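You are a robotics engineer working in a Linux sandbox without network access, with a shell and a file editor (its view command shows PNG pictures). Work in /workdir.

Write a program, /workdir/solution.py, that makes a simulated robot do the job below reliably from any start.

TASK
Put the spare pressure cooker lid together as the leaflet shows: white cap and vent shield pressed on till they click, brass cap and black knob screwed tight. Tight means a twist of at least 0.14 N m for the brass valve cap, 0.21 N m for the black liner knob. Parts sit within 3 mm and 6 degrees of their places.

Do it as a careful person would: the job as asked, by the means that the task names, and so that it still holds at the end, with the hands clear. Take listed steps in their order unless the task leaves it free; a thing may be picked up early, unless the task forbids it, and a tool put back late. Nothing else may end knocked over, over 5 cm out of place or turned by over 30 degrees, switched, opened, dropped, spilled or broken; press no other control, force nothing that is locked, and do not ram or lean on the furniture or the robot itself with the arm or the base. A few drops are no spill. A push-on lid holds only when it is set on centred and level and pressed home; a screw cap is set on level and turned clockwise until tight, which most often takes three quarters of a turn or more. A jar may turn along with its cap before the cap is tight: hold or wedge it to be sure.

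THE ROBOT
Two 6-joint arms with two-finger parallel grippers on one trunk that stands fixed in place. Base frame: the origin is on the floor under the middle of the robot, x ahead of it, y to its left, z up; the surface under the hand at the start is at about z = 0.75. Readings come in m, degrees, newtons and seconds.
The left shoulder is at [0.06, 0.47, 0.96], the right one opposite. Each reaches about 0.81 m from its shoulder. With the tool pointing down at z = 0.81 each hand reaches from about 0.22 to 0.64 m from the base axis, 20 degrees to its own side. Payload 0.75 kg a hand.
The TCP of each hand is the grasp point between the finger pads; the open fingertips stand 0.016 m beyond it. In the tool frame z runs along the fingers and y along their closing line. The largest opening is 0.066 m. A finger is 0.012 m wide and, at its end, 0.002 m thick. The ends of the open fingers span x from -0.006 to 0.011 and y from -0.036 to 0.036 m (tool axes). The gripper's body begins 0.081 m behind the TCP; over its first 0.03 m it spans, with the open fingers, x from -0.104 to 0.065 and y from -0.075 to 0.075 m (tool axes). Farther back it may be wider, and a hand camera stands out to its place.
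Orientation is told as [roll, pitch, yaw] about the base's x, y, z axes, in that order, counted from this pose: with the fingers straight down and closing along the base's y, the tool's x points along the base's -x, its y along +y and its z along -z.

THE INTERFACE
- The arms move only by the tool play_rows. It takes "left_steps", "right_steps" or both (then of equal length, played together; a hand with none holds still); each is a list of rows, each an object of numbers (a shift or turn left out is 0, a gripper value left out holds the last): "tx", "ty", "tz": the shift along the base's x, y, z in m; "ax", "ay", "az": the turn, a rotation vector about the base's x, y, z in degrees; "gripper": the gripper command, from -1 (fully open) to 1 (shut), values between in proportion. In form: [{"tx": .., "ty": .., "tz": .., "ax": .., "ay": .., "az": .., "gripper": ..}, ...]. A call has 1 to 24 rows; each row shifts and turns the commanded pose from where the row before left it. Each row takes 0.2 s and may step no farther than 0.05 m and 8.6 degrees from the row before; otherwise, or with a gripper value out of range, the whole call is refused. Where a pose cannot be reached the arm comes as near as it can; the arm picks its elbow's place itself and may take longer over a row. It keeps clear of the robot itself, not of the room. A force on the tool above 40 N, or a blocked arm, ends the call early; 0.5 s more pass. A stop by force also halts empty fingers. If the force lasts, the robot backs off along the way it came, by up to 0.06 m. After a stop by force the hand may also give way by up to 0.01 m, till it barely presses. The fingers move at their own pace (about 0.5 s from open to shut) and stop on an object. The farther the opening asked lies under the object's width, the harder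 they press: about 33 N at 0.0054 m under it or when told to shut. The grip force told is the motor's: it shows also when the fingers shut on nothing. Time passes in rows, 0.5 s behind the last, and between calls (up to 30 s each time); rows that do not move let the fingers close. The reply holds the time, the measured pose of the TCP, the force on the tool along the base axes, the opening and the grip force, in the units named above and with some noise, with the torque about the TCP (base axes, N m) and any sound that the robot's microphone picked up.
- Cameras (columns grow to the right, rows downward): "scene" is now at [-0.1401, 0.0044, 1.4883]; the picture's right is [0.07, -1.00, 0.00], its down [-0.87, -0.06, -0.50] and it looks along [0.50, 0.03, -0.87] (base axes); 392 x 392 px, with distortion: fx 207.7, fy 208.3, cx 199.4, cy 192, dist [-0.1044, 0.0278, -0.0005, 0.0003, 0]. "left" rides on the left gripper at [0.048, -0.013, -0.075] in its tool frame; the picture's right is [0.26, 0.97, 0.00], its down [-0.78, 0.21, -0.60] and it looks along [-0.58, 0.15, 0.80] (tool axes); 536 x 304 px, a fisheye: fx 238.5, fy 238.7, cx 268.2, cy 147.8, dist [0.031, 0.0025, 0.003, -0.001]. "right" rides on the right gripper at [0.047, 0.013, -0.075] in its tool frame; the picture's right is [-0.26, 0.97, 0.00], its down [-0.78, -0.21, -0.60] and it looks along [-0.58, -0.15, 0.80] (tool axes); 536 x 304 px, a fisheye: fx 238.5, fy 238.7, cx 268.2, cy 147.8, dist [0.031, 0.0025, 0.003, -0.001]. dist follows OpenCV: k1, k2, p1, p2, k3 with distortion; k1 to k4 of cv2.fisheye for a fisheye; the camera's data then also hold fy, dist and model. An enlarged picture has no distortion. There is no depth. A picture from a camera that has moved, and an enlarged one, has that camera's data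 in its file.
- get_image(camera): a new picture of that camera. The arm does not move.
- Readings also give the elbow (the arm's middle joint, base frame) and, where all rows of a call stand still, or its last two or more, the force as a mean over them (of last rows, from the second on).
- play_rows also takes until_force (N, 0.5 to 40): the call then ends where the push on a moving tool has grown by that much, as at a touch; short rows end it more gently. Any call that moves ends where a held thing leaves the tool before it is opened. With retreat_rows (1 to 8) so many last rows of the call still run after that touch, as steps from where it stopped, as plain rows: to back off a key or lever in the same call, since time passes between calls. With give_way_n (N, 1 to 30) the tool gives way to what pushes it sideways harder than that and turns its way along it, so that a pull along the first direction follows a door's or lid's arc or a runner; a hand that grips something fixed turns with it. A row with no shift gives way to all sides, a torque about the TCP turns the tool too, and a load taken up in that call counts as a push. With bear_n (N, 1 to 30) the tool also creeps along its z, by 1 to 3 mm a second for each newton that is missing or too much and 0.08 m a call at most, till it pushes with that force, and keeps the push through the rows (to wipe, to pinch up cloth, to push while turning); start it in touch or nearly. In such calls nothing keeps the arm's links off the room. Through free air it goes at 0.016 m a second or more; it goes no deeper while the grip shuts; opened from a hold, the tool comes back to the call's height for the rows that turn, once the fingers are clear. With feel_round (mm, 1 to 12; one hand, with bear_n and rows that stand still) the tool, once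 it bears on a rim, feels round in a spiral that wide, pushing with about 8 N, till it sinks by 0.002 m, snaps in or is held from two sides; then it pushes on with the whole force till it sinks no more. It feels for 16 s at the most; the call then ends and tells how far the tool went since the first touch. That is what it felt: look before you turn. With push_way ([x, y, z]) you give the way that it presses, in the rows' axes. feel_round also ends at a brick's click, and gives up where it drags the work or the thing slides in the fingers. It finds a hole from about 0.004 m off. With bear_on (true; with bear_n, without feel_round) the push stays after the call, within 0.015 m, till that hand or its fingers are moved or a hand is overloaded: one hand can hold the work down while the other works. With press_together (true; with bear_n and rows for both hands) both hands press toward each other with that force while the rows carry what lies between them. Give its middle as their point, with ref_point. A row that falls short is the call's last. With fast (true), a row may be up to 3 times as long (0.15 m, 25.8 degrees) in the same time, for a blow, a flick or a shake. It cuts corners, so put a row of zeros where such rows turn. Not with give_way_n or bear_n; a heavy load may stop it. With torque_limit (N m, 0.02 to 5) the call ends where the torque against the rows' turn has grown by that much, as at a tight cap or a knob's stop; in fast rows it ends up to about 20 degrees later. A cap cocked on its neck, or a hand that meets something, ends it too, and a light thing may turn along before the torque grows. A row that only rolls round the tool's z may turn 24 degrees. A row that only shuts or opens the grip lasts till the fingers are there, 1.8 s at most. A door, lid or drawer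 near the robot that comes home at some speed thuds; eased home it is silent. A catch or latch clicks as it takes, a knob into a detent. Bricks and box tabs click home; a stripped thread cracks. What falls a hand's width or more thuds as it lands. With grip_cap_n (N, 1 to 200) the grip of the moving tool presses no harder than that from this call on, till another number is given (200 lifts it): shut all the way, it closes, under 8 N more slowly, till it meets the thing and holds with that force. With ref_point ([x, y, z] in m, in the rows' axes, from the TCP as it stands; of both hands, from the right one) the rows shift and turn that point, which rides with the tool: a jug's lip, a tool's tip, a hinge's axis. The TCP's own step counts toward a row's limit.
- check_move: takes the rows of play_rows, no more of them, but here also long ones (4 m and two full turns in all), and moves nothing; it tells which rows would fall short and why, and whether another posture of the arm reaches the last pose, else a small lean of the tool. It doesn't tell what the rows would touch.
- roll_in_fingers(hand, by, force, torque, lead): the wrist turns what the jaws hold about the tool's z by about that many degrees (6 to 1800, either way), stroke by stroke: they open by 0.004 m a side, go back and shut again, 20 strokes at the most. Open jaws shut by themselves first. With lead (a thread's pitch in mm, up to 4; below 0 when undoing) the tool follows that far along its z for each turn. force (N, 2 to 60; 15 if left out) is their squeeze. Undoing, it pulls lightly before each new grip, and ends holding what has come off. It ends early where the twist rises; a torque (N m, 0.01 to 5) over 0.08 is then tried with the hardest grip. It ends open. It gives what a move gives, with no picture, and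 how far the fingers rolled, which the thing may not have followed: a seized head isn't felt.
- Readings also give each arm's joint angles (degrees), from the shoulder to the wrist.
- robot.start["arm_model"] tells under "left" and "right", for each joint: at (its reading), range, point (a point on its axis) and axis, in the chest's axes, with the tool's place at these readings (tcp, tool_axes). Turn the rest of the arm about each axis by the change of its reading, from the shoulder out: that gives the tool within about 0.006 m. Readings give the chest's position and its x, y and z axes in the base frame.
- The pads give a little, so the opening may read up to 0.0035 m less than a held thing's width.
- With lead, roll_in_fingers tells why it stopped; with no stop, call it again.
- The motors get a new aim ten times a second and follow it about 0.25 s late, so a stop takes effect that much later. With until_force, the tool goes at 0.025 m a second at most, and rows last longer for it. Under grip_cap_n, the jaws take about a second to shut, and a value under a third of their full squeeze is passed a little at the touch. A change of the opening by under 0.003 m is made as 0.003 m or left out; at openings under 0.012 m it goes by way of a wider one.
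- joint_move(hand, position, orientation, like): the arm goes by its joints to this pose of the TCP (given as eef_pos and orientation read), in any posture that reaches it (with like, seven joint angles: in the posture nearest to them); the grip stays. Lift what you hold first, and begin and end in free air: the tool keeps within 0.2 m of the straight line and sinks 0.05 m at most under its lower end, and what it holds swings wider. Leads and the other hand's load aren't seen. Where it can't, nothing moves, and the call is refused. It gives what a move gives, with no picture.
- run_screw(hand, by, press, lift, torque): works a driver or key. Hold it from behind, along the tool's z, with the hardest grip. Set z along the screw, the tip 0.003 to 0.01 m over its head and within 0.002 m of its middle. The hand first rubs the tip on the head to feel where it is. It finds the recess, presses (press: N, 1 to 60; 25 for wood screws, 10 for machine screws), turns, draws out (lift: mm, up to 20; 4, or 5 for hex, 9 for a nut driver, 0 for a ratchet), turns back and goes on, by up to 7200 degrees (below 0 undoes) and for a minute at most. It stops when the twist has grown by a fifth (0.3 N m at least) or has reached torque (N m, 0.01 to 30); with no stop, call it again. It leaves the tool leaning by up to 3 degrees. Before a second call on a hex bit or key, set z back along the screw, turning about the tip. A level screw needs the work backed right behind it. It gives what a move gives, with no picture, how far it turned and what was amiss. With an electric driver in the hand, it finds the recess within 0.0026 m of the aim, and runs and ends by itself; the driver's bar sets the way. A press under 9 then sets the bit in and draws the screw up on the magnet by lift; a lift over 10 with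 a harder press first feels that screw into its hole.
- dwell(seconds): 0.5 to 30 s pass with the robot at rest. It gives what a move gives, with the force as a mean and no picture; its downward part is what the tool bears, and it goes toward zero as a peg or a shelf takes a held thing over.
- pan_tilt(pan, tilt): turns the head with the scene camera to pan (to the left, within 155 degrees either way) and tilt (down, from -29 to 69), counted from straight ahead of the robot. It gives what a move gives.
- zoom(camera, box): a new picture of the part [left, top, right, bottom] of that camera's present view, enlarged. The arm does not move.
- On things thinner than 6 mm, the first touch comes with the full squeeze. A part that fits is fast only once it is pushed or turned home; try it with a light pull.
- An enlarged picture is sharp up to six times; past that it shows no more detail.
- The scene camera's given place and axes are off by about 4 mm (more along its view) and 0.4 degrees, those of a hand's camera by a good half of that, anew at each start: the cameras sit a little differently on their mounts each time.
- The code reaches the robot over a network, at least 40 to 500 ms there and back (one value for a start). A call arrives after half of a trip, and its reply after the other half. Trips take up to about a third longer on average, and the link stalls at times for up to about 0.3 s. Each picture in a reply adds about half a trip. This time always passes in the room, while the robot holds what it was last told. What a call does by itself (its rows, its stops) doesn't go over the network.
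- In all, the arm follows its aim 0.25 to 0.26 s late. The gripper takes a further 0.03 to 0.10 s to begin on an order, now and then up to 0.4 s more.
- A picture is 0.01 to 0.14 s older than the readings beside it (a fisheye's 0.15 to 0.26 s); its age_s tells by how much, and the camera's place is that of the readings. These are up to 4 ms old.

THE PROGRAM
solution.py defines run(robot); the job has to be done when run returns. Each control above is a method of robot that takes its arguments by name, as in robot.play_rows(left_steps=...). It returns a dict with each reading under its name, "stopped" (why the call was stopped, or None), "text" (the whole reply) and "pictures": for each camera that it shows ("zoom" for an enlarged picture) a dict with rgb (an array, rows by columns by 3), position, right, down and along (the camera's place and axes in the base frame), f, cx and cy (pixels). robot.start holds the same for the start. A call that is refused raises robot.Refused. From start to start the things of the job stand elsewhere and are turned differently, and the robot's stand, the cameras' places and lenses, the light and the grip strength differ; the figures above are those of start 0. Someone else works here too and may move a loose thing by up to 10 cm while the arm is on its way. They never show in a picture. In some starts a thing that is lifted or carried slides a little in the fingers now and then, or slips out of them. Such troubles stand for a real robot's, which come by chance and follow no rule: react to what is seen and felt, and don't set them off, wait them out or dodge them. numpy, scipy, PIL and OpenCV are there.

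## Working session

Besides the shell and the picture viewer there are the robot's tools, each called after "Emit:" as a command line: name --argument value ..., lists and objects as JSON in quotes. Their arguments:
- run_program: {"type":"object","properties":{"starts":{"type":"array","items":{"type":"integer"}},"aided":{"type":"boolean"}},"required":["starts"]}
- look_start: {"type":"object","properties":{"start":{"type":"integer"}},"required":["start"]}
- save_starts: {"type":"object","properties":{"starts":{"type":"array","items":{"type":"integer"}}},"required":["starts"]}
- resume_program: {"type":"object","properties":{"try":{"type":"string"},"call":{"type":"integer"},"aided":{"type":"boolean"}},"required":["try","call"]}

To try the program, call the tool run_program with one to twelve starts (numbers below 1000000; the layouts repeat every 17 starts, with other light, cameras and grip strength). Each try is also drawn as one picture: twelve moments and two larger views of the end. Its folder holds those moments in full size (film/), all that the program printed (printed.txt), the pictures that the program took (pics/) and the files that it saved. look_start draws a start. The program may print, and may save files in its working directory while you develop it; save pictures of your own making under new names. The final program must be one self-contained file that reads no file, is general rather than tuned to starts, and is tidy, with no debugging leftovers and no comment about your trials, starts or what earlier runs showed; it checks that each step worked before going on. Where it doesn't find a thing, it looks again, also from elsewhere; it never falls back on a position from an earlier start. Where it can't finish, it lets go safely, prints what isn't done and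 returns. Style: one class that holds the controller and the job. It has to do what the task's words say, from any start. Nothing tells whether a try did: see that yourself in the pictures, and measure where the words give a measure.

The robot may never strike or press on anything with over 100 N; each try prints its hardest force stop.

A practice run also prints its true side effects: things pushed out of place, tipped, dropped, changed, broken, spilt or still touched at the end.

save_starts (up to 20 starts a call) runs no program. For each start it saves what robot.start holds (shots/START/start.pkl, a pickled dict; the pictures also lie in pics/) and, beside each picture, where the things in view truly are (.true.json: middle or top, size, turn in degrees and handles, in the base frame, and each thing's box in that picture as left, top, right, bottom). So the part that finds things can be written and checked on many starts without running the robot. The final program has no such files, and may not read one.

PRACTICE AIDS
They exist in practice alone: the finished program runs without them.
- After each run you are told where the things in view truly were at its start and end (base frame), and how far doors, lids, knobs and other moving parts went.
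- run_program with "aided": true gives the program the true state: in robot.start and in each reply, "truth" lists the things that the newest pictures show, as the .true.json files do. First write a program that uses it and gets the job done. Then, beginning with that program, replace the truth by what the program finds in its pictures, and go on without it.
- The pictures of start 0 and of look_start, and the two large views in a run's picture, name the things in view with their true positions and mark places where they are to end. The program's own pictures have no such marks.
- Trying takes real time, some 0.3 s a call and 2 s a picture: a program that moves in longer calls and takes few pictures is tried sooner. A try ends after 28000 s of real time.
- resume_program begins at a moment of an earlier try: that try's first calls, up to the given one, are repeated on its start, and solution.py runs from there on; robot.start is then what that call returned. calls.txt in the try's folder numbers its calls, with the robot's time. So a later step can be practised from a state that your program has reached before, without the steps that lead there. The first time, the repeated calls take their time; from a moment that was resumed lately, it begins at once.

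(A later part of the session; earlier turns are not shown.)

```bash
cd /workdir && cat src/c_zplan.py src/d_arm.py
```

```text
# Choosing grasps

SPINS = np.arange(48) * 7.5 * DEG
LEAST_GAP = 2.8


def freedom(q):
    """How far, at the least, postures are from a joint's limit, the stretched arm and the straight wrist."""
    low, high = np.array([-150, -60, 33, -140, 20, -160]) * DEG, np.array([150, 65, 140, 140, 118, 160]) * DEG
    return np.minimum(q - low, high - q).min(-1)


def awkwardness(hand, tools):
    """The cost of the postures for tool poses; infinite where the hand cannot be there and a little above."""
    q = joints(hand, tools)
    room = np.minimum(freedom(q), freedom(joints(hand, shift(z=30) @ tools)))
    cost = 1.5 * np.clip(1 - room / (30 * DEG), 0, 1) ** 2 + 0.06 * (q[..., 3] ** 2 + q[..., 5] ** 2)
    return np.where(room > 1 * DEG, cost, np.inf)


def crampedness(maps, tools, opening):
    """The cost of tool poses for coming close to things; infinite where the gripper would touch."""
    tips, rest = fingertips(opening), behind_fingertips(opening)
    room = headroom(maps[9], tools, rest)
    cost = 0.5 * (headroom(maps[4], tools, tips) < 0.5) + np.clip(1 - room / 25, 0, 1)
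    return np.where((headroom(maps[1], tools, tips) > 0.5) & (room > 3), cost, np.inf)


def holding_costs(maps, part, hand, tools):
    """The cost of tool poses at which a hand is to grip a part or let it go."""
    return awkwardness(hand, tools) + crampedness(maps, tools, part.width + 2 * LEAST_GAP)


def grasps(part):
    """The pitches of the kinds of grasp, and the tool's poses in the part's frame by kind and by spin."""
    pitch = (np.arange(-50, 51, 5) if part.large else np.arange(-140, 141, 5)) * DEG
    R = tool_axes(0, pitch)
    if part.grip[1]:
        R, pitch = np.vstack([R, tool_axes(np.pi, pitch)]), np.r_[pitch, pitch]
    sin, cos = np.abs(np.sin(pitch)), np.abs(np.cos(pitch))
    # A thin part that lies flat is taken with the very tips, and one that stands on its head further from that end.
    short = np.maximum(4 * sin + 5 * cos + 1.4 - part.width / 2, 0) / np.maximum(sin, 0.6) * (sin > 0.6) * (not part.large)
    lower = max(part.grip[2] + 8 - part.height, 0) * (np.abs(pitch) > 100 * DEG)
    at = part.grip - lower[:, None] * UP - R @ PAD - short[:, None] * R[:, :, 2]
    return pitch, pose(turn(2, SPINS)) @ pose(R, at)[:, None]


def grasp_costs(maps, part, T):
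    """The cost of each grasp of a part at a pose, by hand, kind and spin."""
    tools = T @ grasps(part)[1]
    costs = np.full((2,) + tools.shape[:2], np.inf)
    sloping = np.abs(tools[..., 2, 1])
    usable = (tools[..., 2, 2] < -0.45) & (sloping < 0.4)
    for cost, hand in zip(costs, HANDS):
        cost[usable] = awkwardness(hand, tools[usable]) + 20 * sloping[usable] ** 2
    usable = np.isfinite(costs).any(0)
    if usable.any():
        costs[:, usable] += crampedness(maps, tools[usable], part.width + 2 * LEAST_GAP)
    return costs


def widest_opening(maps, part, tool):
    for gap in (8, 6, 4):
        if headroom(maps[4], tool, fingertips(part.width + 2 * gap)) > 0:
            return part.width + 2 * gap
    return part.width + 2 * LEAST_GAP


def backed_off(tool, distance):
    """The tool drawn back, midway between straight up and along its fingers."""
    return pose(p=unit(UP - tool[:3, 2]) * distance) @ tool


def squared_up(part, T):
    """The pose spun about the part's own axis till its x points down, and put exactly on the level it is near."""
    if not part.large and 10 * DEG < lean(T) < 170 * DEG:
        T = T @ pose(turn(2, np.arctan2(-T[2, 1], -T[2, 0])))
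    gaps = apply(T, part.hull)[:, 2].min() - np.array([TABLE, BOARD_TOP, LID_FLOOR])
    gap = gaps[np.abs(gaps).argmin()]
    return shift(z=-gap * (abs(gap) < 5)) @ T


def spun(T, axis, angles):
    """A pose turned anticlockwise about the z axis of another."""
    return axis @ pose(turn(2, angles)) @ inv(axis) @ T


JOINT_STIFFNESS = np.array([43.0, 265.0, 227.0, 10.4, 37.0, 10.4])   # N m per radian
TRAVEL_ROOM = 20.0
STROKE = 115 * DEG
SNUG = 0.12   # N m
PARKED = {'left': np.array([20, -12, 95, 0, 85, 0]) * DEG, 'right': np.array([-20, -12, 95, 0, 85, 0]) * DEG}


def gravity_levers(hand, q):
    """For each joint, the lever in metres with which the weight of the hand turns it onward."""
    return -jacobian(hand, q, (0, 0, -110))[2] / 1000


def droop(hand, q):
    """How far each joint comes to rest beyond its aim under gravity."""
    return (np.array([0, 0.12, 0.25, 0, 0, 0]) + np.array([0, 2.15, 0.6, 2, 1.2, 0]) * gravity_levers(hand, q)) * DEG


def play(load):
    """How far each joint stays short of its aim by friction, given how far its load bends it."""
    return np.array([0.11, 0.08, 0.25, 0, 0, 0]) * DEG + np.array([0, 0.6, 0, 0, 0, 0]) * np.abs(load)


def box_round(picture, points, least, most, side):
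    """The square box of a distorted picture that holds points of its camera's frame, or their left (-1) or right (1)."""
    slope = norm(points[:, :2], axis=1, keepdims=True) / np.maximum(points[:, 2:], 1)
    if picture.get('model') == 'fisheye':
        radius = np.arctan(slope) * (1 + picture['dist'][0] * np.arctan(slope) ** 2)
    else:
        radius = slope * (1 + picture['dist'][0] * slope ** 2 + picture['dist'][1] * slope ** 4)
    pixels = np.array([picture['cx'], picture['cy']]) + picture['f'] * radius * unit(points[:, :2])
    limit = np.array(picture['rgb'].shape[1::-1])
    low, high = np.clip(pixels.min(0), 0, limit), np.clip(pixels.max(0), 0, limit)
    size = int(np.clip((high - low).max(), least, min(most, limit.min())))
    corner = np.clip((low + high - size + (side, 0) * (high - low - size)) / 2, 0, limit - size).astype(int)
    return [int(corner[0]), int(corner[1]), int(corner[0]) + size, int(corner[1]) + size]


def ball(centre, radius):
    return centre + radius * unit(np.array([(x, y, z) for x in (-1, 0, 1) for y in (-1, 0, 1) for z in (-1, 0, 1)]))


class LidAssembler:
    """Drives the two soft arms by what their cameras see and puts the lid together."""

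    def __init__(self, robot):
        self.robot = robot
        self.readings = dict(robot.start)
        self.lenses = dict(robot.start['pictures'])
        self.gains = dict.fromkeys(self.lenses, np.ones(3))
        self.clicked = False
        self.arms = {}
        for hand in HANDS:
            given = inv(self.read_pose(hand)) @ camera_pose(self.lenses[hand])
            self.arms[hand] = SimpleNamespace(
                aim=None, way=np.ones(6), bias=np.zeros((2, 6)), errors=np.zeros(9), given_mount=given, mount=given)
        self.scene_fix = np.eye(4)
        self.board = self.lid = self.lid_home = None
        self.parts = leaflet_parts()
        self.held = None
        self.bare_heights = np.full(MAP_SIZE, 850, np.float32)
        self.maps = {30: self.bare_heights}

    # Readings

    def call(self, control, **arguments):
        reply = getattr(self.robot, control)(**arguments)
        self.readings.update(reply)
        heard = ' '.join(line for line in reply['text'].lower().splitlines() if 'heard' in line)
        self.clicked |= 'snap' in heard or 'click' in heard
        return reply

    def read_pose(self, hand):
        R = Rotation.from_euler('xyz', self.readings[hand + '_orientation'], degrees=True).as_matrix()
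        return pose(R @ FINGERS_DOWN, 1000 * np.array(self.readings[hand + '_eef_pos']))

    def read_joints(self, hand):
        return joints(hand, self.read_pose(hand))

    def opening(self, hand):
        return 1000 * self.readings[hand + '_width']

    def reading_error(self, hand, q, errors=None):
        """What the joints truly stand beyond their readings: a fixed part and one that grows with their load."""
        errors = self.arms[hand].errors if errors is None else errors
        return errors[:6] + np.r_[0, errors[6:8], errors[8], errors[8], 0] * gravity_levers(hand, q)

    def true_pose(self, hand, q=None, errors=None):
        q = self.read_joints(hand) if q is None else q
        return forward(hand, q + self.reading_error(hand, q, errors))[0]

    def joints_for(self, hand, T):
        q = joints(hand, T)
        return q - self.reading_error(hand, q - self.reading_error(hand, q))

    # Motion

    def anchor(self, hand):
        """Set the commanded pose anew, so that it is known exactly; the hand is in free air."""
        arm, q = self.arms[hand], self.read_joints(hand)
        arm.aim = q - droop(hand, q)
        T = forward(hand, arm.aim)[0]
        angles = Rotation.from_matrix(T[:3, :3] @ FINGERS_DOWN).as_euler('xyz', degrees=True)
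        self.call('joint_move', hand=hand, position=list(T[:3, 3] / 1000), orientation=list(angles),
                  like=list(self.readings[hand + '_joint angles']))
        arm.bias[:] = 0

    def play(self, hand, aims, shake=True, **limits):
        """Send the joints through a list of aims; true if a torque limit ended it.

        A last small roll to and fro frees the wrist from friction.
        """
        arm, steps = self.arms[hand], []
        T = forward(hand, arm.aim)[0]
        for aim in aims + ([aims[-1] + np.eye(6)[5] * 2 * DEG, aims[-1]] if shake else []) + [aims[-1]]:
            before, T = T, forward(hand, aim)[0]
            step = difference(T, before)
            count = int(max(norm(step[:3]) / 45, norm(step[3:]) / (8 * DEG))) + 1
            steps += [np.r_[step[:3] / 1000, step[3:] / DEG] / count] * count
        rows = [dict(zip(('tx', 'ty', 'tz', 'ax', 'ay', 'az'), map(float, step))) for step in steps]
        for first in range(0, len(rows), 24):
            stopped = self.call('play_rows', **{hand + '_steps': rows[first:first + 24]}, **limits)['stopped']
            if stopped:
                arm.aim = self.read_joints(hand)
                if limits and 'torque' in stopped:
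                    return True
                raise RuntimeError(f'the {hand} arm was stopped: {stopped}')
        arm.aim = aims[-1]
        return False

    def aim_for(self, hand, q, force=(0, 0, 0), point=PAD):
        """The aim that brings the joints to q from the side they come from, pushing with a force in newtons."""
        arm = self.arms[hand]
        load = droop(hand, q) - jacobian(hand, q, point)[:3].T @ force / 1000 / JOINT_STIFFNESS
        return q - load + arm.way * play(load) + np.where(arm.way > 0, *arm.bias)

    def follow(self, hand, tools, push=0.0, **limits):
        """Go through a list of true poses, pushing down with a force in newtons."""
        arm, before, aims = self.arms[hand], self.read_joints(hand), []
        for q in (self.joints_for(hand, T) for T in tools):
            arm.way = np.where(np.abs(q - before) > 0.05 * DEG, np.sign(q - before), arm.way)
            aims.append(self.aim_for(hand, q, -push * UP))
            before = q
        return self.play(hand, aims, not push, **limits)

    def line(self, hand, T, pace=8.0):
        """Go straight to a true pose, by pace millimetres a row."""
        start = self.true_pose(hand)
        step = difference(T, start, PAD)
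        count = int(max(norm(step[:3]) / pace, norm(step[3:]) / (4 * DEG))) + 1
        self.follow(hand, [moved(start, step * (k + 1) / count, PAD) for k in range(count)])

    def travel(self, hand, goal):
        """Go to joint readings by a way on which the gripper and what it holds stay above everything."""
        cloud = [fingertips(self.opening(hand)), behind_fingertips(self.opening(hand))]
        if self.held and self.held.hand == hand:
            cloud.append(apply(inv(self.held.grasp), self.held.part.hull))
        start = self.read_joints(hand)
        count = int((np.abs(goal - start) / (np.array([3, 3.5, 4.5, 7, 7, 8]) * DEG)).max()) + 2
        tools = np.array([self.true_pose(hand, q) for q in np.linspace(start, goal, count)])
        rises = maximum_filter1d(np.maximum(TRAVEL_ROOM - headroom(self.maps[30], tools, np.vstack(cloud)), 0), 5)
        up, down = (np.linspace(0, rise, int(np.ceil(rise / 15)) + 1) for rise in rises[[0, -1]])
        path = [shift(z=z) @ tools[0] for z in up[1:]] + [shift(z=z) @ T for z, T in zip(rises, tools)]
        path += [shift(z=z) @ tools[-1] for z in np.r_[down, down[-1]][::-1]]
        self.follow(hand, path)

    def go(self, hand, T):
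        """Bring a hand to a true pose, with the other one out of its way."""
        self.park(HANDS[hand == 'left'])
        self.travel(hand, self.joints_for(hand, T))

    def nudge(self, hand, T, point=PAD, force=(0, 0, 0), learn=True):
        """One closed-loop step toward a true pose. Joints with play turn back only where it is worth it."""
        arm, q = self.arms[hand], self.read_joints(hand)
        weights = np.r_[1, 1, 0.6, np.full(3, 0.5 / DEG)]
        error = difference(T, self.true_pose(hand), point) * weights
        J = jacobian(hand, q + self.reading_error(hand, q), point) * weights[:, None]
        free = np.ones(6, bool)
        for _ in range(3):
            step = np.linalg.solve((J * free).T @ (J * free) + np.eye(6) * (0.1 / DEG) ** 2, (J * free).T @ error)
            free &= (step * arm.way > 0) | (np.abs(step) >= np.array([0.1, 0.2, 0.2, 0, 0, 0]) * DEG)
        step *= free
        arm.way = np.where(step != 0, np.sign(step), arm.way)
        self.play(hand, [self.aim_for(hand, q + step, force, point)])
        if learn:
            miss = 0.5 * (q + step - self.read_joints(hand))
            sides = np.array([arm.way > 0, arm.way < 0]) | (np.arange(6) > 2)
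            arm.bias = np.clip(arm.bias + sides * miss, -0.5 * DEG, 0.5 * DEG)
        return difference(T, self.true_pose(hand), point)

    def settle(self, hand, T, point=PAD, within=0.6):
        error = difference(T, self.true_pose(hand), point)
        for _ in range(8):
            if norm(error[:3] * (1, 1, 0.6)) < within and norm(error[3:]) < 1.5 * DEG:
                break
            error = self.nudge(hand, T, point)
        return error

    def fingers(self, hand, opening):
        self.call('play_rows', **{hand + '_steps': [{'gripper': float(np.clip(1 - 2 * opening / FULL_OPENING, -1, 1))}]})
        return self.opening(hand)

    def park(self, hand):
        if np.abs(self.read_joints(hand) - PARKED[hand]).max() > 5 * DEG:
            self.travel(hand, PARKED[hand])

    # Pictures

    def zoom(self, camera, T, points, least, most, side=0):
        """An enlarged, white-balanced picture of points from a camera at a pose; it carries the pose as it is read."""
        box = box_round(self.lenses[camera], apply(inv(T), points), least, most, side)
        picture = self.call('zoom', camera=camera, box=box)['pictures']['zoom']
        rgb = np.clip(picture['rgb'] * self.gains[camera], 0, 255).astype(np.uint8)
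        view = make_view(rgb, picture['f'], (picture['cx'], picture['cy']), camera_pose(picture))
        view.subject = points.mean(0)
        return view

    def hand_view(self, hand, points, side=0):
        """An enlarged picture of points from a hand's camera, with the fingers masked."""
        arm = self.arms[hand]
        view = self.zoom(hand, self.true_pose(hand) @ arm.mount, points, 90, 300, side)
        view.q = joints(hand, view.T @ inv(arm.given_mount))
        view.tool = self.true_pose(hand, view.q)
        view.T = view.tool @ arm.mount
        for piece in (np.vstack([FINGER_TIP, FINGER_ROOT]), np.vstack([FINGER_ROOT, FINGER_CARRIER])):
            for finger in both_fingers(piece, self.opening(hand)):
                hide(view, apply(view.tool, finger), 3)
        return view

    def hand_views(self, hand, points, wide):
        return [self.hand_view(hand, points, side) for side in ((-1, 1) if wide else (0,))]

    def scene_view(self, points, least=66, most=392):
        view = self.zoom('scene', self.scene_fix @ camera_pose(self.lenses['scene']), points, least, most)
        view.T = self.scene_fix @ view.T
        return view

    # Calibration

    def calibrate_mount(self, hand):
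        """Find where the hand's camera truly sits from where it sees the open fingertips."""
        arm, edges = self.arms[hand], finger_edges(self.opening(hand))
        view = self.hand_view(hand, apply(self.true_pose(hand), np.vstack([edges[0] + d for d in ball(0, 9)])))
        view.T, view.hidden = arm.mount, 0 * view.hidden
        look = unit(PAD - arm.mount[:3, 3])
        starts = [slid_round(view, edges, pose(p=look * depth), PAD, 45) for depth in np.arange(-12, 13, 1.5)]
        starts = [pose(p=apply(T, PAD) - PAD) for _, T in sorted(starts, key=lambda start: -start[0])[:3]]
        fit = max((align([view], edges, T, [6, 6, 6] + [0.1 * DEG] * 3, PAD) for T in starts), key=lambda f: f.score)
        if fit.score > 0.55:
            arm.mount = inv(fit.T) @ arm.mount
        return fit.score > 0.55

    def sighting_postures(self, hand, count):
        """Postures from which the hand sees the lid and which together tell most about the arm's errors."""
        random, mount = np.random.default_rng(0), self.arms[hand].mount
        bearing = np.arctan2(*(self.lid[:2, 3] - SHOULDER[hand][:2])[::-1])
        heading, tilt, roll, far = random.uniform((-2, -0.5, -0.5, 190), (2, 0.4, 0.5, 320), (20000, 4)).T
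        R = tool_axes(bearing + heading, tilt) @ turn(0, roll)
        look = R @ mount[:3, :3] @ unit(np.array([0, -0.15, 1]))
        tools = pose(R, self.lid[:3, 3] - look * far[:, None] - R @ mount[:3, 3])
        usable = np.flatnonzero((freedom(joints(hand, tools)) > 4 * DEG) & (look[:, 2] < -0.55))
        cloud = np.vstack([fingertips(FULL_OPENING), behind_fingertips(FULL_OPENING)])
        usable = usable[headroom(self.maps[30], tools[usable], cloud) > 45]
        found = []
        for k in sorted(usable, key=lambda k: max(look[k, 2], -0.7) + max(far[k], 270) / 600)[:600]:
            q = joints(hand, tools[k])
            J = jacobian(hand, q, apply(inv(tools[k]), self.lid[:3, 3])) / np.r_[np.ones(3), np.full(3, 0.5 * DEG)][:, None]
            found.append((q, np.c_[J, np.eye(6)[:, [0, 1, 5]]], look[k, 2]))
        chosen = [min(found, key=lambda f: f[2] + 0.2 * abs(f[0][5]))]
        while len(chosen) < count:
            known = sum(f[1].T @ f[1] for f in chosen) + np.eye(9) * 1e-3
            found = [f for f in found if norm(f[0] - chosen[-1][0]) > 30 * DEG] or found
            chosen.append(max(found, key=lambda f: np.linalg.slogdet(known + f[1].T @ f[1])[1]))
        route = [chosen.pop(0)[0]]
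        while chosen:
            route.append(chosen.pop(int(np.argmin([norm(f[0] - route[-1]) for f in chosen])))[0])
        return route

    def lid_shape(self):
        return LID.shape + [b for part in self.parts if part.fitted for b in set_at(part.shape, part.place)]

    def sight_lid(self, view, doubt):
        """The lid's pose as one picture shows it, given the angle by which the camera may be off."""
        shape, look = self.lid_shape(), self.lid[:3, 3] - view.T[:3, 3]
        small, spread = shrunk(view, 1.1 / scale(view, self.lid[:3, 3])), [30] * 3 + [5 * DEG] * 3
        grid = 2.5 * DEG * np.arange(-int(doubt / (2.5 * DEG)), int(doubt / (2.5 * DEG)) + 1)
        starts = [slid_round(small, shape, moved(self.lid, np.r_[look * far, unit(look) * roll]), (0, 0, 0),
                             int(2 * doubt * small.f) + 4) for roll in grid for far in grid]
        fits = [align([small], shape, T, spread, windows=(5, 3, 2)) for _, T in sorted(starts, key=lambda s: -s[0])[:3]]
        rough, fits = max(fits, key=lambda fit: fit.score).T, []
        for far in (0, -0.03, 0.03):   # the walls lie so close that one is easily taken for the next
            T = align([view], LID_FITTINGS, pose(p=look * far) @ rough, spread, windows=(5, 3, 2)).T
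            for start in (T, pose(p=look * far) @ rough):
                fits.append(align([view], shape, start, spread, windows=(4, 3, 2, 2)))
        return max(fits, key=lambda fit: fit.score)

    def solve_calibration(self, sightings, first_guess):
        """The joints' reading errors and the lid's place that explain all sightings of the lid."""
        usual = np.r_[np.zeros(6), 0.6, 0.8, 1.0] * DEG
        spread = np.r_[0.7, 0.7, 0.7, 2.5, 2.5, 3.5, 0.5, 0.8, 1.5] * DEG

        def lid_at(x):
            return pose(turn(2, x[20]), (x[18], x[19], LID_FLOOR))

        def misfit(x):
            errors = dict(zip(HANDS, (x[:9], x[9:18])))
            rows = [(errors[hand] - usual) / spread for hand in HANDS] + [(x[18:20] - first_guess[:2, 3]) / 6]
            for seen in sightings:
                off = difference(self.true_pose(seen.hand, seen.view.q, errors[seen.hand]) @ seen.T, lid_at(x))
                rows.append(off / np.r_[np.full(3, 0.8), np.full(3, 0.4 * DEG)] / (1 if seen.score > 0.48 else 4))
            return np.concatenate(rows)

        start = np.r_[self.arms['left'].errors, self.arms['right'].errors, self.lid[:2, 3], np.arctan2(self.lid[1, 0], self.lid[0, 0])]
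        best = least_squares(misfit, start, loss='soft_l1', f_scale=2, x_scale=np.r_[spread, spread, 5, 5, DEG], max_nfev=15)
        self.arms['left'].errors, self.arms['right'].errors = best.x[:9], best.x[9:18]
        return lid_at(best.x)

    def calibrate(self):
        """Let each hand look at the lid from several postures, to learn how its readings differ from the truth."""
        sightings, first_guess = [], self.lid
        for hand, side in zip(HANDS, (1, -1)):
            for y in (150, 50, 250):
                self.go(hand, pose(tool_axes(-side * 60 * DEG, 0), (260, side * y, 900)))
                self.gains[hand] = np.ones(3)
                if self.calibrate_mount(hand):
                    break
            views = []
            for q in self.sighting_postures(hand, 7):
                self.go(hand, forward(hand, q)[0])
                view = self.hand_view(hand, apply(self.lid, ball(0, 150) * (1, 1, 0.2)))
                fit = self.sight_lid(view, (7.5 if not views else 3 if len(views) < 3 else 2) * DEG)
                if fit.score > 0.3:
                    views.append(view)
                    sightings.append(SimpleNamespace(hand=hand, view=view, score=fit.score, T=inv(view.tool) @ fit.T))
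                    self.lid = self.solve_calibration(sightings, first_guess)
            if len(views) < 4:
                raise RuntimeError(f'the {hand} hand could not make out the lid')
            for seen in sightings[-len(views):]:   # an early fit may have caught the wrong edges
                tool = self.true_pose(hand, seen.view.q)
                seen.view.T = tool @ self.arms[hand].mount
                fit = align([seen.view], self.lid_shape(), self.lid, [30] * 3 + [5 * DEG] * 3, windows=(5, 3, 2, 2))
                if fit.score > seen.score:
                    seen.score, seen.T = fit.score, inv(tool) @ fit.T
            self.lid = self.solve_calibration(sightings, first_guess)
            floor = apply(self.lid, [(r * np.cos(a), r * np.sin(a), 0) for r in (25, 80) for a in range(44)])
            self.gains[hand] = np.median([tint(view, floor) for view in views], 0)
        self.scene_fix, self.lid_home = pose(p=self.lid[:3, 3] - first_guess[:3, 3]), self.lid[:3, 3]
```

```bash
cd /workdir && cat src/e_find.py
```

```text
    # Finding things

    def loose_parts(self):
        return [part for part in self.parts if not part.fitted]

    def level_at(self, point):
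        """The height of what a small thing at this place would rest on."""
        x, y, _ = apply(inv(self.board), point)
        if norm(point[:2] - self.lid[:2, 3]) < 100:
            return LID_FLOOR
        return BOARD_TOP if abs(x) < BOARD_HALF[0] and abs(y) < BOARD_HALF[1] else TABLE

    def find_board(self):
        field = np.array([[x, y, BOARD_TOP] for x in (200, 800) for y in (-720, 720)])
        self.gains['scene'] = tint(self.scene_view(field), [(x, y, TABLE) for x in (240, 280) for y in range(-300, 301, 20)])
        view = self.scene_view(field)
        green = cv2.morphologyEx(colours(view.rgb)['green'].astype(np.uint8), cv2.MORPH_OPEN, np.ones((2, 2)))
        _, labels, stats, _ = cv2.connectedComponentsWithStats(green)
        if len(stats) < 2:
            raise RuntimeError('the green board is not in sight')
        points = on_level(view, np.argwhere(labels == 1 + stats[1:, cv2.CC_STAT_AREA].argmax())[:, ::-1], BOARD_TOP)
        centre, sides, angle = cv2.minAreaRect(points[:, :2].astype(np.float32))
        yaw = wrap(2 * (angle * DEG + (sides[0] > sides[1]) * np.pi / 2)) / 2
        self.board = pose(turn(2, yaw), np.r_[centre, BOARD_TOP])
        view = self.scene_view(apply(self.board, BOARD_CORNERS * 1.2))
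        self.board = align([view], board_edges(), self.board, [20, 20, 0.01, 1e-4, 1e-4, 3 * DEG], windows=(8, 5, 3)).T
        return view

    def find_large(self, overview, thing, level, turns):
        """Search the board for a large thing and fit it in a closer picture; the list of fits has one or none."""
        places = apply(self.board, [(x, y, 0) for x in (-120, 0, 120) for y in np.arange(-420, 421, 120)])
        slid = [slid_level(overview, thing.shape, laid(thing, np.eye(3), at, level), thing.middle,
                           int(75 * scale(overview, at))) for at in places]
        slid.sort(key=lambda s: -s[0] * colour_match(overview, thing, s[1]))
        fits = []
        for _, T in slid[:6]:
            if all(norm(T[:3, 3] - fit.T[:3, 3]) > 40 and fit.score < 0.45 for fit in fits):
                view = self.scene_view(apply(T, thing.hull * (1.3, 1.3, 1)))
                starts = [T @ pose(turn(2, yaw)) for yaw in np.arange(turns) * 2 * np.pi / turns]
                fits.append(search(view, thing, starts, 20, [20, 20, 2, 0.1 * DEG, 0.1 * DEG, 10 * DEG])[0])
        best = max(fits, key=lambda fit: fit.score)
        if best.score < 0.25:
            return []
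        hide(overview, apply(best.T, thing.hull))
        best.T = laid(thing, best.T[:3, :3], best.T[:3, 3], level)
        return [best]

    def head_views(self):
        return [self.scene_view(apply(self.board, [(x, y, 0)]), 84) for x in (-220, 50) for y in (-420, -140, 140, 420)]

    def find_small(self, wanted, views):
        """Rate each small thing in some views as each wanted part, and keep the likeliest places as leads."""
        spots = []
        for view in views:
            for b in BOARD_SOCKETS:
                hide(view, apply(self.board, surface([b], None)), 0)
            for b in self.lid_shape():
                if b.profile[:, 0].max() < 50:
                    hide(view, apply(self.lid, surface([b], None)), 1)
            for part in self.loose_parts():
                if part.T is not None and part.colour != 'blue':
                    hide(view, apply(part.T, part.hull), 0)
            for pixel, strength in zip(*blobs(view, 10 * scale(view, view.subject))):
                at = on_level(view, pixel, BOARD_TOP + 5)
                at = on_level(view, pixel, self.level_at(at) + 10)
                local = apply(inv(self.board), at)
                if in_picture(view, pixel, 15) and at[0] > 190 and local[0] < 165 and -620 < local[1] < 550:
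                    spots.append((np.abs(pixel - len(view.rgb) / 2).max(), at, view))
        distinct = []
        for _, at, view in sorted(spots, key=lambda spot: spot[0]):
            if all(norm(at - other) > 12 for other, _ in distinct):
                distinct.append((at, view))
        for part in sorted(wanted, key=lambda part: (part.colour == 'grey', -part.radius)):
            leads = []
            for at, view in distinct:
                starts = [laid(part, R, at, self.level_at(at)) for R in attitudes((0, 90, 180), 10)]
                leads.append((search(view, part, starts, 22, [10, 10, 1.5, 8 * DEG, 8 * DEG, 15 * DEG])[0], view))
            part.leads = [fit for fit, _ in sorted(leads, key=lambda lead: -lead[0].score) if fit.score > 0.1]
            for view in views if part.leads else ():
                hide(view, apply(part.leads[0].T, part.hull), 0)

    def place_of(self, part):
        return self.lid @ pose(p=part.place) if part.fitted else part.T

    def map_heights(self, without=None):
        """Draw the maps of heights anew, each widened by its margin, leaving out one part."""
        points = [apply(self.lid, LID_SKIN)] + [apply(squared_up(part, self.place_of(part)), part.skin)
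                                                for part in self.parts if part is not without and part.T is not None]
        heights = heaped(self.bare_heights, np.vstack(points))
        self.maps = {margin: widened(heights, margin) for margin in (1, 4, 9)}
        self.maps[30] = np.maximum(widened(self.maps[9], 21), BOARD_TOP + 30)

    def look_at(self, point, back, others=()):
        """Bring a hand's camera to see a point that far beyond its pads, from another side than in other views."""
        R = tool_axes(*np.meshgrid(SPINS[::2], np.arange(-10, 41, 10) * DEG)).reshape(-1, 3, 3)
        tools, costs = pose(R, point - R @ (PAD + back * UP)), []
        sight_line = np.linspace(PAD + back * UP, self.arms['left'].mount[:3, 3], 20)[4:]
        cloud = np.vstack([fingertips(FULL_OPENING), behind_fingertips(FULL_OPENING)])
        for hand in HANDS:
            eyes = unit(apply(tools, self.arms[hand].mount[:3, 3]) - point)
            costs.append(awkwardness(hand, tools) + 3 * (np.arccos(eyes[:, 2]) - 40 * DEG) ** 2
                         + 0.002 * norm(self.true_pose(hand)[:3, 3] - point)
                         + 5 * (headroom(self.maps[9], tools, sight_line) < 0)
                         + np.where(headroom(self.maps[30], tools, cloud) > 0, 0, 2)
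                         + np.where(headroom(self.maps[9], tools, cloud) > 8, 0, np.inf)
                         + sum(4 * np.maximum(eyes @ unit(view.T[:3, 3] - point) - 0.6, 0) for view in others))
        if not np.isfinite(np.min(costs)):
            return self.look_at(point, back + 30, others) if back < 250 else None
        side, k = np.unravel_index(np.argmin(costs), (2, len(tools)))
        self.go(HANDS[side], tools[k])
        return HANDS[side]

    def inspect(self, part, lead):
        """Look closely for a part near a pose, from more sides if it is unclear; true if it is there."""
        centre, views, found = apply(lead, part.middle), [], []
        while len(views) < 3:
            hand = self.look_at(centre, 110 if part.large else 55, views)
            if hand is None:
                return False
            view = self.hand_view(hand, ball(centre, part.radius + 32))
            views.append(view)
            levels = {self.level_at(at) for at in ball(centre, 1 if part.large else 18)}
            ways = attitudes((0,), 1) if part.large else attitudes((0, 90, 180), 18) + attitudes((28, 152), 8)
            ways = [turn(2, yaw) for yaw in SPINS] if part.keyed else ways
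            tilt = 1.5 * DEG if part.large else 6 * DEG
            starts = [laid(part, R, centre, level) for R in ways for level in levels]
            fits = search(view, part, starts, 22, [20, 20, 4, tilt, tilt, 10 * DEG], 6)
            fits += [rated([shrunk(view, 5 / scale(view, centre))], part, T, [4, 4, 3, tilt, tilt, 5 * DEG], windows=(9, 6, 4, 2, 2))
                     for T in found]
            best = max(fits, key=lambda fit: fit.score)
            rival = max([fit.score for fit in fits if fit.T[:3, 2] @ best.T[:3, 2] < 0.9], default=0)
            if part.name == 'plunger':
                rival = max([fit.score for fit in fits if abs(fit.T[:3, 2] @ best.T[:3, 2]) < 0.9], default=0)
            agreed = any(abs(T[:3, 2] @ best.T[:3, 2]) > 0.95 if part.name == 'plunger' else T[:3, 2] @ best.T[:3, 2] > 0.95
                         for T in found)
            if best.score > (0.42 if agreed else max(0.58, rival + 0.08)):
                part.T = best.T
                if part.name == 'plunger' and spring_side(view, part, best.T) < 0:
                    part.T = best.T @ pose(turn(0, np.pi), 2 * part.middle)
                return True
            if best.score < 0.25:
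                return False
            found.append(best.T)
            centre = apply(best.T, part.middle)
        return False

    def follow_leads(self, part, leads):
        """Inspect some poses in turn; true if the part is at one of them."""
        part.leads, tried = [], []
        for lead in leads:
            if all(norm(apply(lead, part.middle) - other) > 20 for other in tried):
                tried.append(apply(lead, part.middle))
                self.map_heights()
                if self.inspect(part, lead):
                    return True
        part.T = None
        return False

    def sweep(self, part, start):
        """Search outward from a point with the hands' cameras; true if the part is found."""
        unseen = apply(self.board, [(x, y, 0) for x in range(-340, 161, 25) for y in range(-600, 551, 25)])
        for _ in range(24):
            at = unseen[norm(unseen - start, axis=1).argmin()]
            unseen = unseen[norm(unseen - at, axis=1) > (90 if part.large else 30)]
            if part.large:
                found = self.follow_leads(part, [laid(part, np.eye(3), at, self.level_at(at))])
            else:
                hand = self.look_at(at, 150)
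                if hand:
                    view = self.hand_view(hand, ball(at, 170))
                    unseen = unseen[~shown(view, project(view, unseen))]
                    self.find_small([part], [view])
                found = self.follow_leads(part, [fit.T for fit in part.leads[:2] if fit.score > 0.3])
            if found or not len(unseen):
                return found
        return False

    def locate(self, part, sweep=True):
        """Find a part with a hand's camera: where it was last seen, where the head finds a lead, or else anywhere."""
        last_seen = self.lid[:3, 3] if part.T is None else part.T[:3, 3]
        if self.follow_leads(part, [part.T] * (part.T is not None) + [fit.T for fit in part.leads[:3]]):
            return True
        for _ in range(2):
            for hand in HANDS:
                self.park(hand)
            if part.large:
                overview = self.scene_view(apply(self.board, BOARD_CORNERS * 1.2))
                part.leads = self.find_large(overview, part, BOARD_TOP, 36 if part.keyed else 1)
            else:
                self.find_small([part], self.head_views())
            if self.follow_leads(part, [fit.T for fit in part.leads[:3]]):
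                return True
        if sweep and not self.sweep(part, last_seen):
            raise RuntimeError(f'the {part.name} is not to be found')

    def survey(self, pan, tilt):
        """Find the board, the lid and all parts from a pose of the head, and calibrate the arms on the way."""
        for hand in HANDS:
            self.anchor(hand)
            self.park(hand)
        self.call('pan_tilt', pan=pan, tilt=tilt)
        self.lenses['scene'], self.scene_fix = self.call('get_image', camera='scene')['pictures']['scene'], np.eye(4)
        overview = self.find_board()
        ring, plate = (part for part in self.parts if part.large)
        ring.leads = self.find_large(overview, ring, BOARD_TOP, 1)
        lids = self.find_large(overview, LID, LID_FLOOR + LID.hull[:, 2].min(), 36)
        plate.leads = self.find_large(overview, plate, BOARD_TOP, 36)
        if not lids:
            raise RuntimeError('the lid is not in sight')
        self.lid = lids[0].T
        for part in self.parts:
            part.T = part.leads[0].T if part.large and part.leads else None
        small = [part for part in self.parts if not part.large]
        self.find_small(small, self.head_views())
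        self.bare_heights = workstation(self.board)
        self.map_heights()
        self.calibrate()
        self.board = self.scene_fix @ self.board
        self.bare_heights = workstation(self.board)
        for part in self.parts:
            for fit in part.leads:
                fit.T = self.scene_fix @ fit.T
            part.T = part.leads[0].T if part.leads else None
        for part in sorted(small, key=lambda part: 0 if part.T is None else part.T[1, 3]):
            self.locate(part, sweep=False)
```

```bash
cd /workdir && cat src/f_handle.py
```

```text
    # Taking and putting

    def stages(self, part):
        """Free poses on the table or the board at which a part can be put down and gripped anew."""
        ways = [turn(2, yaw) for yaw in SPINS[::4]] if part.keyed else [np.eye(3)]
        ways += attitudes((90,), 12) if lean(part.T) > 60 * DEG and not part.large else []
        places = [(x, y) for x in ((275, 500) if part.large else (255, 320)) for y in range(-360, 361, 60 if part.large else 90)]
        poses = []
        for at in np.array(places + [part.T[:2, 3]] * part.large, float):
            level = self.level_at(np.r_[at, 0])
            round_it = [at + (part.radius + (0 if part.large else 20)) * share * np.array([np.cos(a), np.sin(a)])
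                        for a in SPINS for share in np.linspace(0, 1, 12)]
            heights = self.maps[9][cells(np.array(round_it))]
            if heights.max() < level + 1 and level < LID_FLOOR and (heights > level - 1).mean() > 0.8:
                poses += [laid(part, R, at, level) for R in ways]
        return poses

    def plan(self, part, aside=False):
        """The first move on the cheapest way to the part's place, if need be by way of a stage; None if there is no way."""
        self.map_heights(without=part)
        pitch, holds = grasps(part)
        poses = [squared_up(part, part.T), self.seat(part)]
        costs = [grasp_costs(self.maps, part, T) for T in poses]
        for hand, failed in part.failed_grasps:
            likeness = ((poses[0] @ holds)[..., :3, :3] * failed[:3, :3]).sum((-1, -2))
            costs[0][HANDS.index(hand)] += 1.5 * (likeness > 2.7)
        costs[1] += np.where(pitch > -1 * DEG, ((pitch - 25 * DEG) / (30 * DEG)) ** 2, 0.7 if part.large else np.inf)[:, None]

        def brief(cost):
            return cost if part.keyed else cost.min(-1, keepdims=True)

        if aside or not (brief(costs[0]) + brief(costs[1])).min() < 1.5:
            stages = self.stages(part)
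            poses += stages
            costs += [grasp_costs(self.maps, part, T) for T in stages]
        table = np.array([brief(cost).ravel() for cost in costs])
        onward = np.array([1.5 + (row + table).min(1) for row in table])
        to_go = np.where(np.arange(len(poses)) == 1, 0, np.inf)
        for _ in range(3):
            to_go[2:] = (onward[2:] + to_go).min(1, initial=np.inf)
        to_go[1] = np.inf if aside else 0
        goal = int(np.argmin(onward[0] + to_go))
        if not np.isfinite(onward[0, goal] + to_go[goal]):
            return None
        side, kind, spin = np.unravel_index(np.argmin(table[0] + table[goal]), brief(costs[0]).shape)
        spins = (spin, spin) if part.keyed else (costs[0][side, kind].argmin(), costs[goal][side, kind].argmin())
        grasp = pose(inv(part.T[:3, :3]) @ poses[0][:3, :3]) @ holds[kind, spins[0]]
        return SimpleNamespace(hand=HANDS[side], grasp=grasp, last=goal == 1,
                               goal=poses[goal] @ holds[kind, spins[1]] @ inv(grasp))

    def in_the_way(self, part, gap):
        """The nearest other loose part, if it comes closer to a part than a gap."""
        outline_of = {other.name: apply(other.T, other.hull)[:, :2] for other in self.loose_parts() if other.T is not None}
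        own = outline_of.pop(part.name)
        gaps = {name: norm(points[:, None] - own, axis=2).min() for name, points in outline_of.items()}
        name = min(gaps, key=gaps.get, default=None)
        return next((other for other in self.parts if other.name == name and gaps[name] < gap), None)

    def refit_loose(self, hand, part):
        """Look once more at a part that the hand is about to take."""
        views = self.hand_views(hand, apply(part.T, np.vstack([part.hull + d for d in ball(0, 12)])), part.large)
        if part.large:
            fit = align(views, part.shape, part.T, [4, 4, 3, 0.7 * DEG, 0.7 * DEG, 3 * DEG], part.middle, windows=(12, 8, 5, 3, 2))
        else:
            fit = search(views[0], part, [part.T], 5, [4, 4, 3, 1.5 * DEG, 1.5 * DEG, 6 * DEG])[0]
        self.dbg = views, fit
        if fit.score < 0.35:
            raise RuntimeError(f'the {part.name} is no longer where it was')
        part.T = fit.T

    def refit_held(self):
        """See how the part sits in the fingers; they centre it, but it may slide, swing or squash between them."""
        held, part, known = self.held, self.held.part, inv(self.held.grasp)
        points = apply(self.true_pose(held.hand) @ known, np.vstack([part.hull + d for d in ball(0, 5)]))
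        views = self.hand_views(held.hand, points, part.large)
        for view in views:
            view.T = inv(view.tool) @ view.T
        views, pivot = [shrunk(view, 6 / scale(view, PAD)) for view in views], apply(held.grasp, PAD)
        squash = (self.opening(held.hand) + 1.4) / part.width
        forms = [np.eye(4)] + [np.diag([1, squash, 1, 1])] * (squash < 0.9 and not part.large)

        def best_of(steps, spread):
            fits = []
            for form in forms:
                for x, z, swung in steps:
                    start = form @ moved(known, np.r_[x, 0, z, 0, swung * DEG, 0], pivot)
                    fits.append(align(views, part.shape, start, spread, pivot, form @ known, (8, 5, 3, 2, 2)))
                    fits[-1].T = inv(form) @ fits[-1].T
            return max(fits, key=lambda fit: fit.score)

        swung = 3 if part.large else 8
        fit = best_of([(0, 0, 0), (2, 0, 0), (-2, 0, 0), (0, 2, 0), (0, -2, 0), (0, 4, 0), (0, 0, swung), (0, 0, -swung)],
                      [1.5, 0.4, 1.5, 1.5 * DEG, 4.5 * DEG, 1.5 * DEG])
        if fit.score < 0.45:
            steps = [(x, z, k * swung) for x in (-6, -3, 0, 3, 6) for z in (-3, 0, 3, 6) for k in (-3, -1.5, 0, 1.5, 3)]
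            fit = max(fit, best_of(steps, [6, 0.4, 6, 2 * DEG, 25 * DEG, 2 * DEG]), key=lambda fit: fit.score)
        self.dbg = views, fit
        if fit.score < 0.25:
            raise RuntimeError(f'the {part.name} does not show between the fingers')
        held.grasp = inv(pose(Rotation.from_matrix(fit.T[:3, :3]).as_matrix(), fit.T[:3, 3]))

    def refit_lid(self, hand, bearing=None):
        """Look at the lid, past what the hand holds and a part that it bears but that is not yet fitted."""
        held, shape, spread = self.held, self.lid_shape(), [8, 8, 4, 1 * DEG, 1 * DEG, 5 * DEG]
        views = self.hand_views(hand, apply(self.lid, ball(0, 110) * (1, 1, 0.2)), held and held.part.large)
        for view in views:
            if held:
                hide_skin(view, apply(view.tool @ inv(held.grasp), held.part.skin))
        if bearing:
            shape += [SimpleNamespace(**{**vars(b), 'profile': b.profile * (1, 1, 0)})
                      for b in set_at(bearing.shape, bearing.place + bearing.rest / 2 * UP)]
        small = [shrunk(view, 1.2 * norm(self.lid[:3, 3] - view.T[:3, 3]) / view.f) for view in views]
        starts = [self.lid, align(small, shape, self.lid, spread, windows=(8, 5, 3)).T,
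                  slid_level(small[0], shape, self.lid, (0, 0, 0), 10)[1]]
        fit = max((align(views, shape, T, spread, prior=self.lid, windows=(5, 3, 2, 2)) for T in starts),
                  key=lambda fit: fit.score)
        if fit.score < 0.48:   # it slides and turns easily
            starts = [slid_level(small[0], shape, self.lid @ pose(turn(2, yaw * DEG)), (0, 0, 0), 40)
                      for yaw in range(-40, 41, 4)]
            for _, T in sorted(starts, key=lambda start: -start[0])[:4]:
                T = align(small, shape, T, spread, windows=(8, 5, 3)).T
                fit = max(fit, align(views, shape, T, spread, windows=(5, 3, 2, 2)), key=lambda fit: fit.score)
        self.dbg = views, fit, shape
        if fit.score < 0.35:
            raise RuntimeError('the lid is not where it was')
        self.lid = fit.T
        return views[0]

    def grip(self, part, hand, grasp):
        """Shut the fingers on a part near a planned grasp; they draw it to their middle."""
        width = self.fingers(hand, 0)
        if not part.width - 8 < width < part.width + 2:
            self.fingers(hand, part.width + 2 * LEAST_GAP)
            raise RuntimeError(f'the fingers shut to {width:.1f} mm on the {part.name}')
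        step, closing = difference(inv(part.T) @ self.true_pose(hand), grasp, PAD), grasp[:3, 1]
        grasp = moved(grasp, np.r_[step[:3] - closing * (step[:3] @ closing), closing * (step[3:] @ closing)], PAD)
        self.held = SimpleNamespace(hand=hand, part=part, grasp=grasp, seated=False)

    def reach_for(self, part, hand, grasp):
        """Bring the open fingers round a part, looking at it on the way, and grip it."""
        self.map_heights(without=part)
        self.fingers(hand, widest_opening(self.maps, part, squared_up(part, part.T) @ grasp))
        self.map_heights()
        self.go(hand, backed_off(part.T @ grasp, 32))
        self.anchor(hand)
        self.map_heights(without=part)
        self.refit_loose(hand, part)
        self.line(hand, backed_off(part.T @ grasp, 12), 5)
        self.refit_loose(hand, part)
        part.failed_grasps.append((hand, part.T @ grasp))
        self.settle(hand, backed_off(part.T @ grasp, 10), within=1.5)
        self.line(hand, part.T @ grasp, 3)
        if norm(self.settle(hand, part.T @ grasp, within=0.8)[:3]) > 2.5:
            raise RuntimeError(f'the fingers do not get round the {part.name}')
        self.grip(part, hand, grasp)

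    def take(self, part, hand, grasp):
        self.reach_for(part, hand, grasp)
        self.line(hand, shift(z=15) @ self.true_pose(hand), 4)
        self.refit_held()
        part.failed_grasps.pop()

    def held_pose(self):
        return self.true_pose(self.held.hand) @ inv(self.held.grasp)

    def relax(self):
        """Stop pushing with the held part."""
        self.lower(self.held_pose(), 0)

    def open_fingers(self):
        """Let go of the held part where it is; returns the hand."""
        held, self.held = self.held, None
        tool = self.true_pose(held.hand)
        held.part.T = tool @ inv(held.grasp)
        self.fingers(held.hand, widest_opening(self.maps, held.part, tool))
        return held.hand

    def let_go(self):
        if self.held.seated and self.held.part.fixing:
            self.relax()
        hand = self.open_fingers()
        self.line(hand, backed_off(self.true_pose(hand), 28), 5)

    def carry(self, poses, height):
        """Carry the held part to a height over the handiest of some poses, choosing anew if it slid on the way."""
        held = self.held
        for _ in range(3):
            grasp = held.grasp
            costs = holding_costs(self.maps, held.part, held.hand, poses @ grasp)
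            if not np.isfinite(costs.min()):
                break
            goal = poses[np.argmin(costs)]
            self.go(held.hand, shift(z=height) @ goal @ grasp)
            self.anchor(held.hand)
            self.refit_held()
            slid = difference(inv(held.grasp), inv(grasp), held.part.grip)
            if norm(slid[:3]) < 2.5 and norm(slid[3:]) < 5 * DEG:
                return goal
        raise RuntimeError(f'the {held.part.name} sits badly in the fingers')

    def lower(self, T, height, push=0.0):
        """One step of the held part toward a height over a pose; returns the height that it has reached."""
        held = self.held
        error = self.nudge(held.hand, shift(z=height) @ T @ held.grasp, inv(held.grasp)[:3, 3], -push * UP, learn=False)
        return height - error[2]

    def put_down(self, poses):
        """Set the held part down at one of some poses on the table or the board."""
        held, T = self.held, self.carry(poses, 12)
        self.line(held.hand, shift(z=3) @ T @ held.grasp, 3)
        self.settle(held.hand, shift(z=3) @ T @ held.grasp, apply(inv(held.grasp), held.part.middle), 1.2)
        for height in (0, -2, -4):
            if self.lower(T, height) > height + 1.8 and height:
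                break
        self.let_go()

    def fetch(self, part):
        """Get a part into a hand that can fit it, moving what is in its way and gripping it anew as needed."""
        for _ in range(7):
            self.locate(part)
            move, moving = self.plan(part), part
            other = self.in_the_way(part, 5 if move else 50)
            if other and (not move or part.radius < other.radius < 50):
                self.locate(other)
                aside = self.plan(other, aside=True)
                move, moving = (aside, other) if aside else (move, part)
            if not move:
                break
            self.take(moving, move.hand, move.grasp)
            if move.last:
                return
            self.put_down(move.goal[None])
        raise RuntimeError(f'no hand can bring the {part.name} to its place')
```

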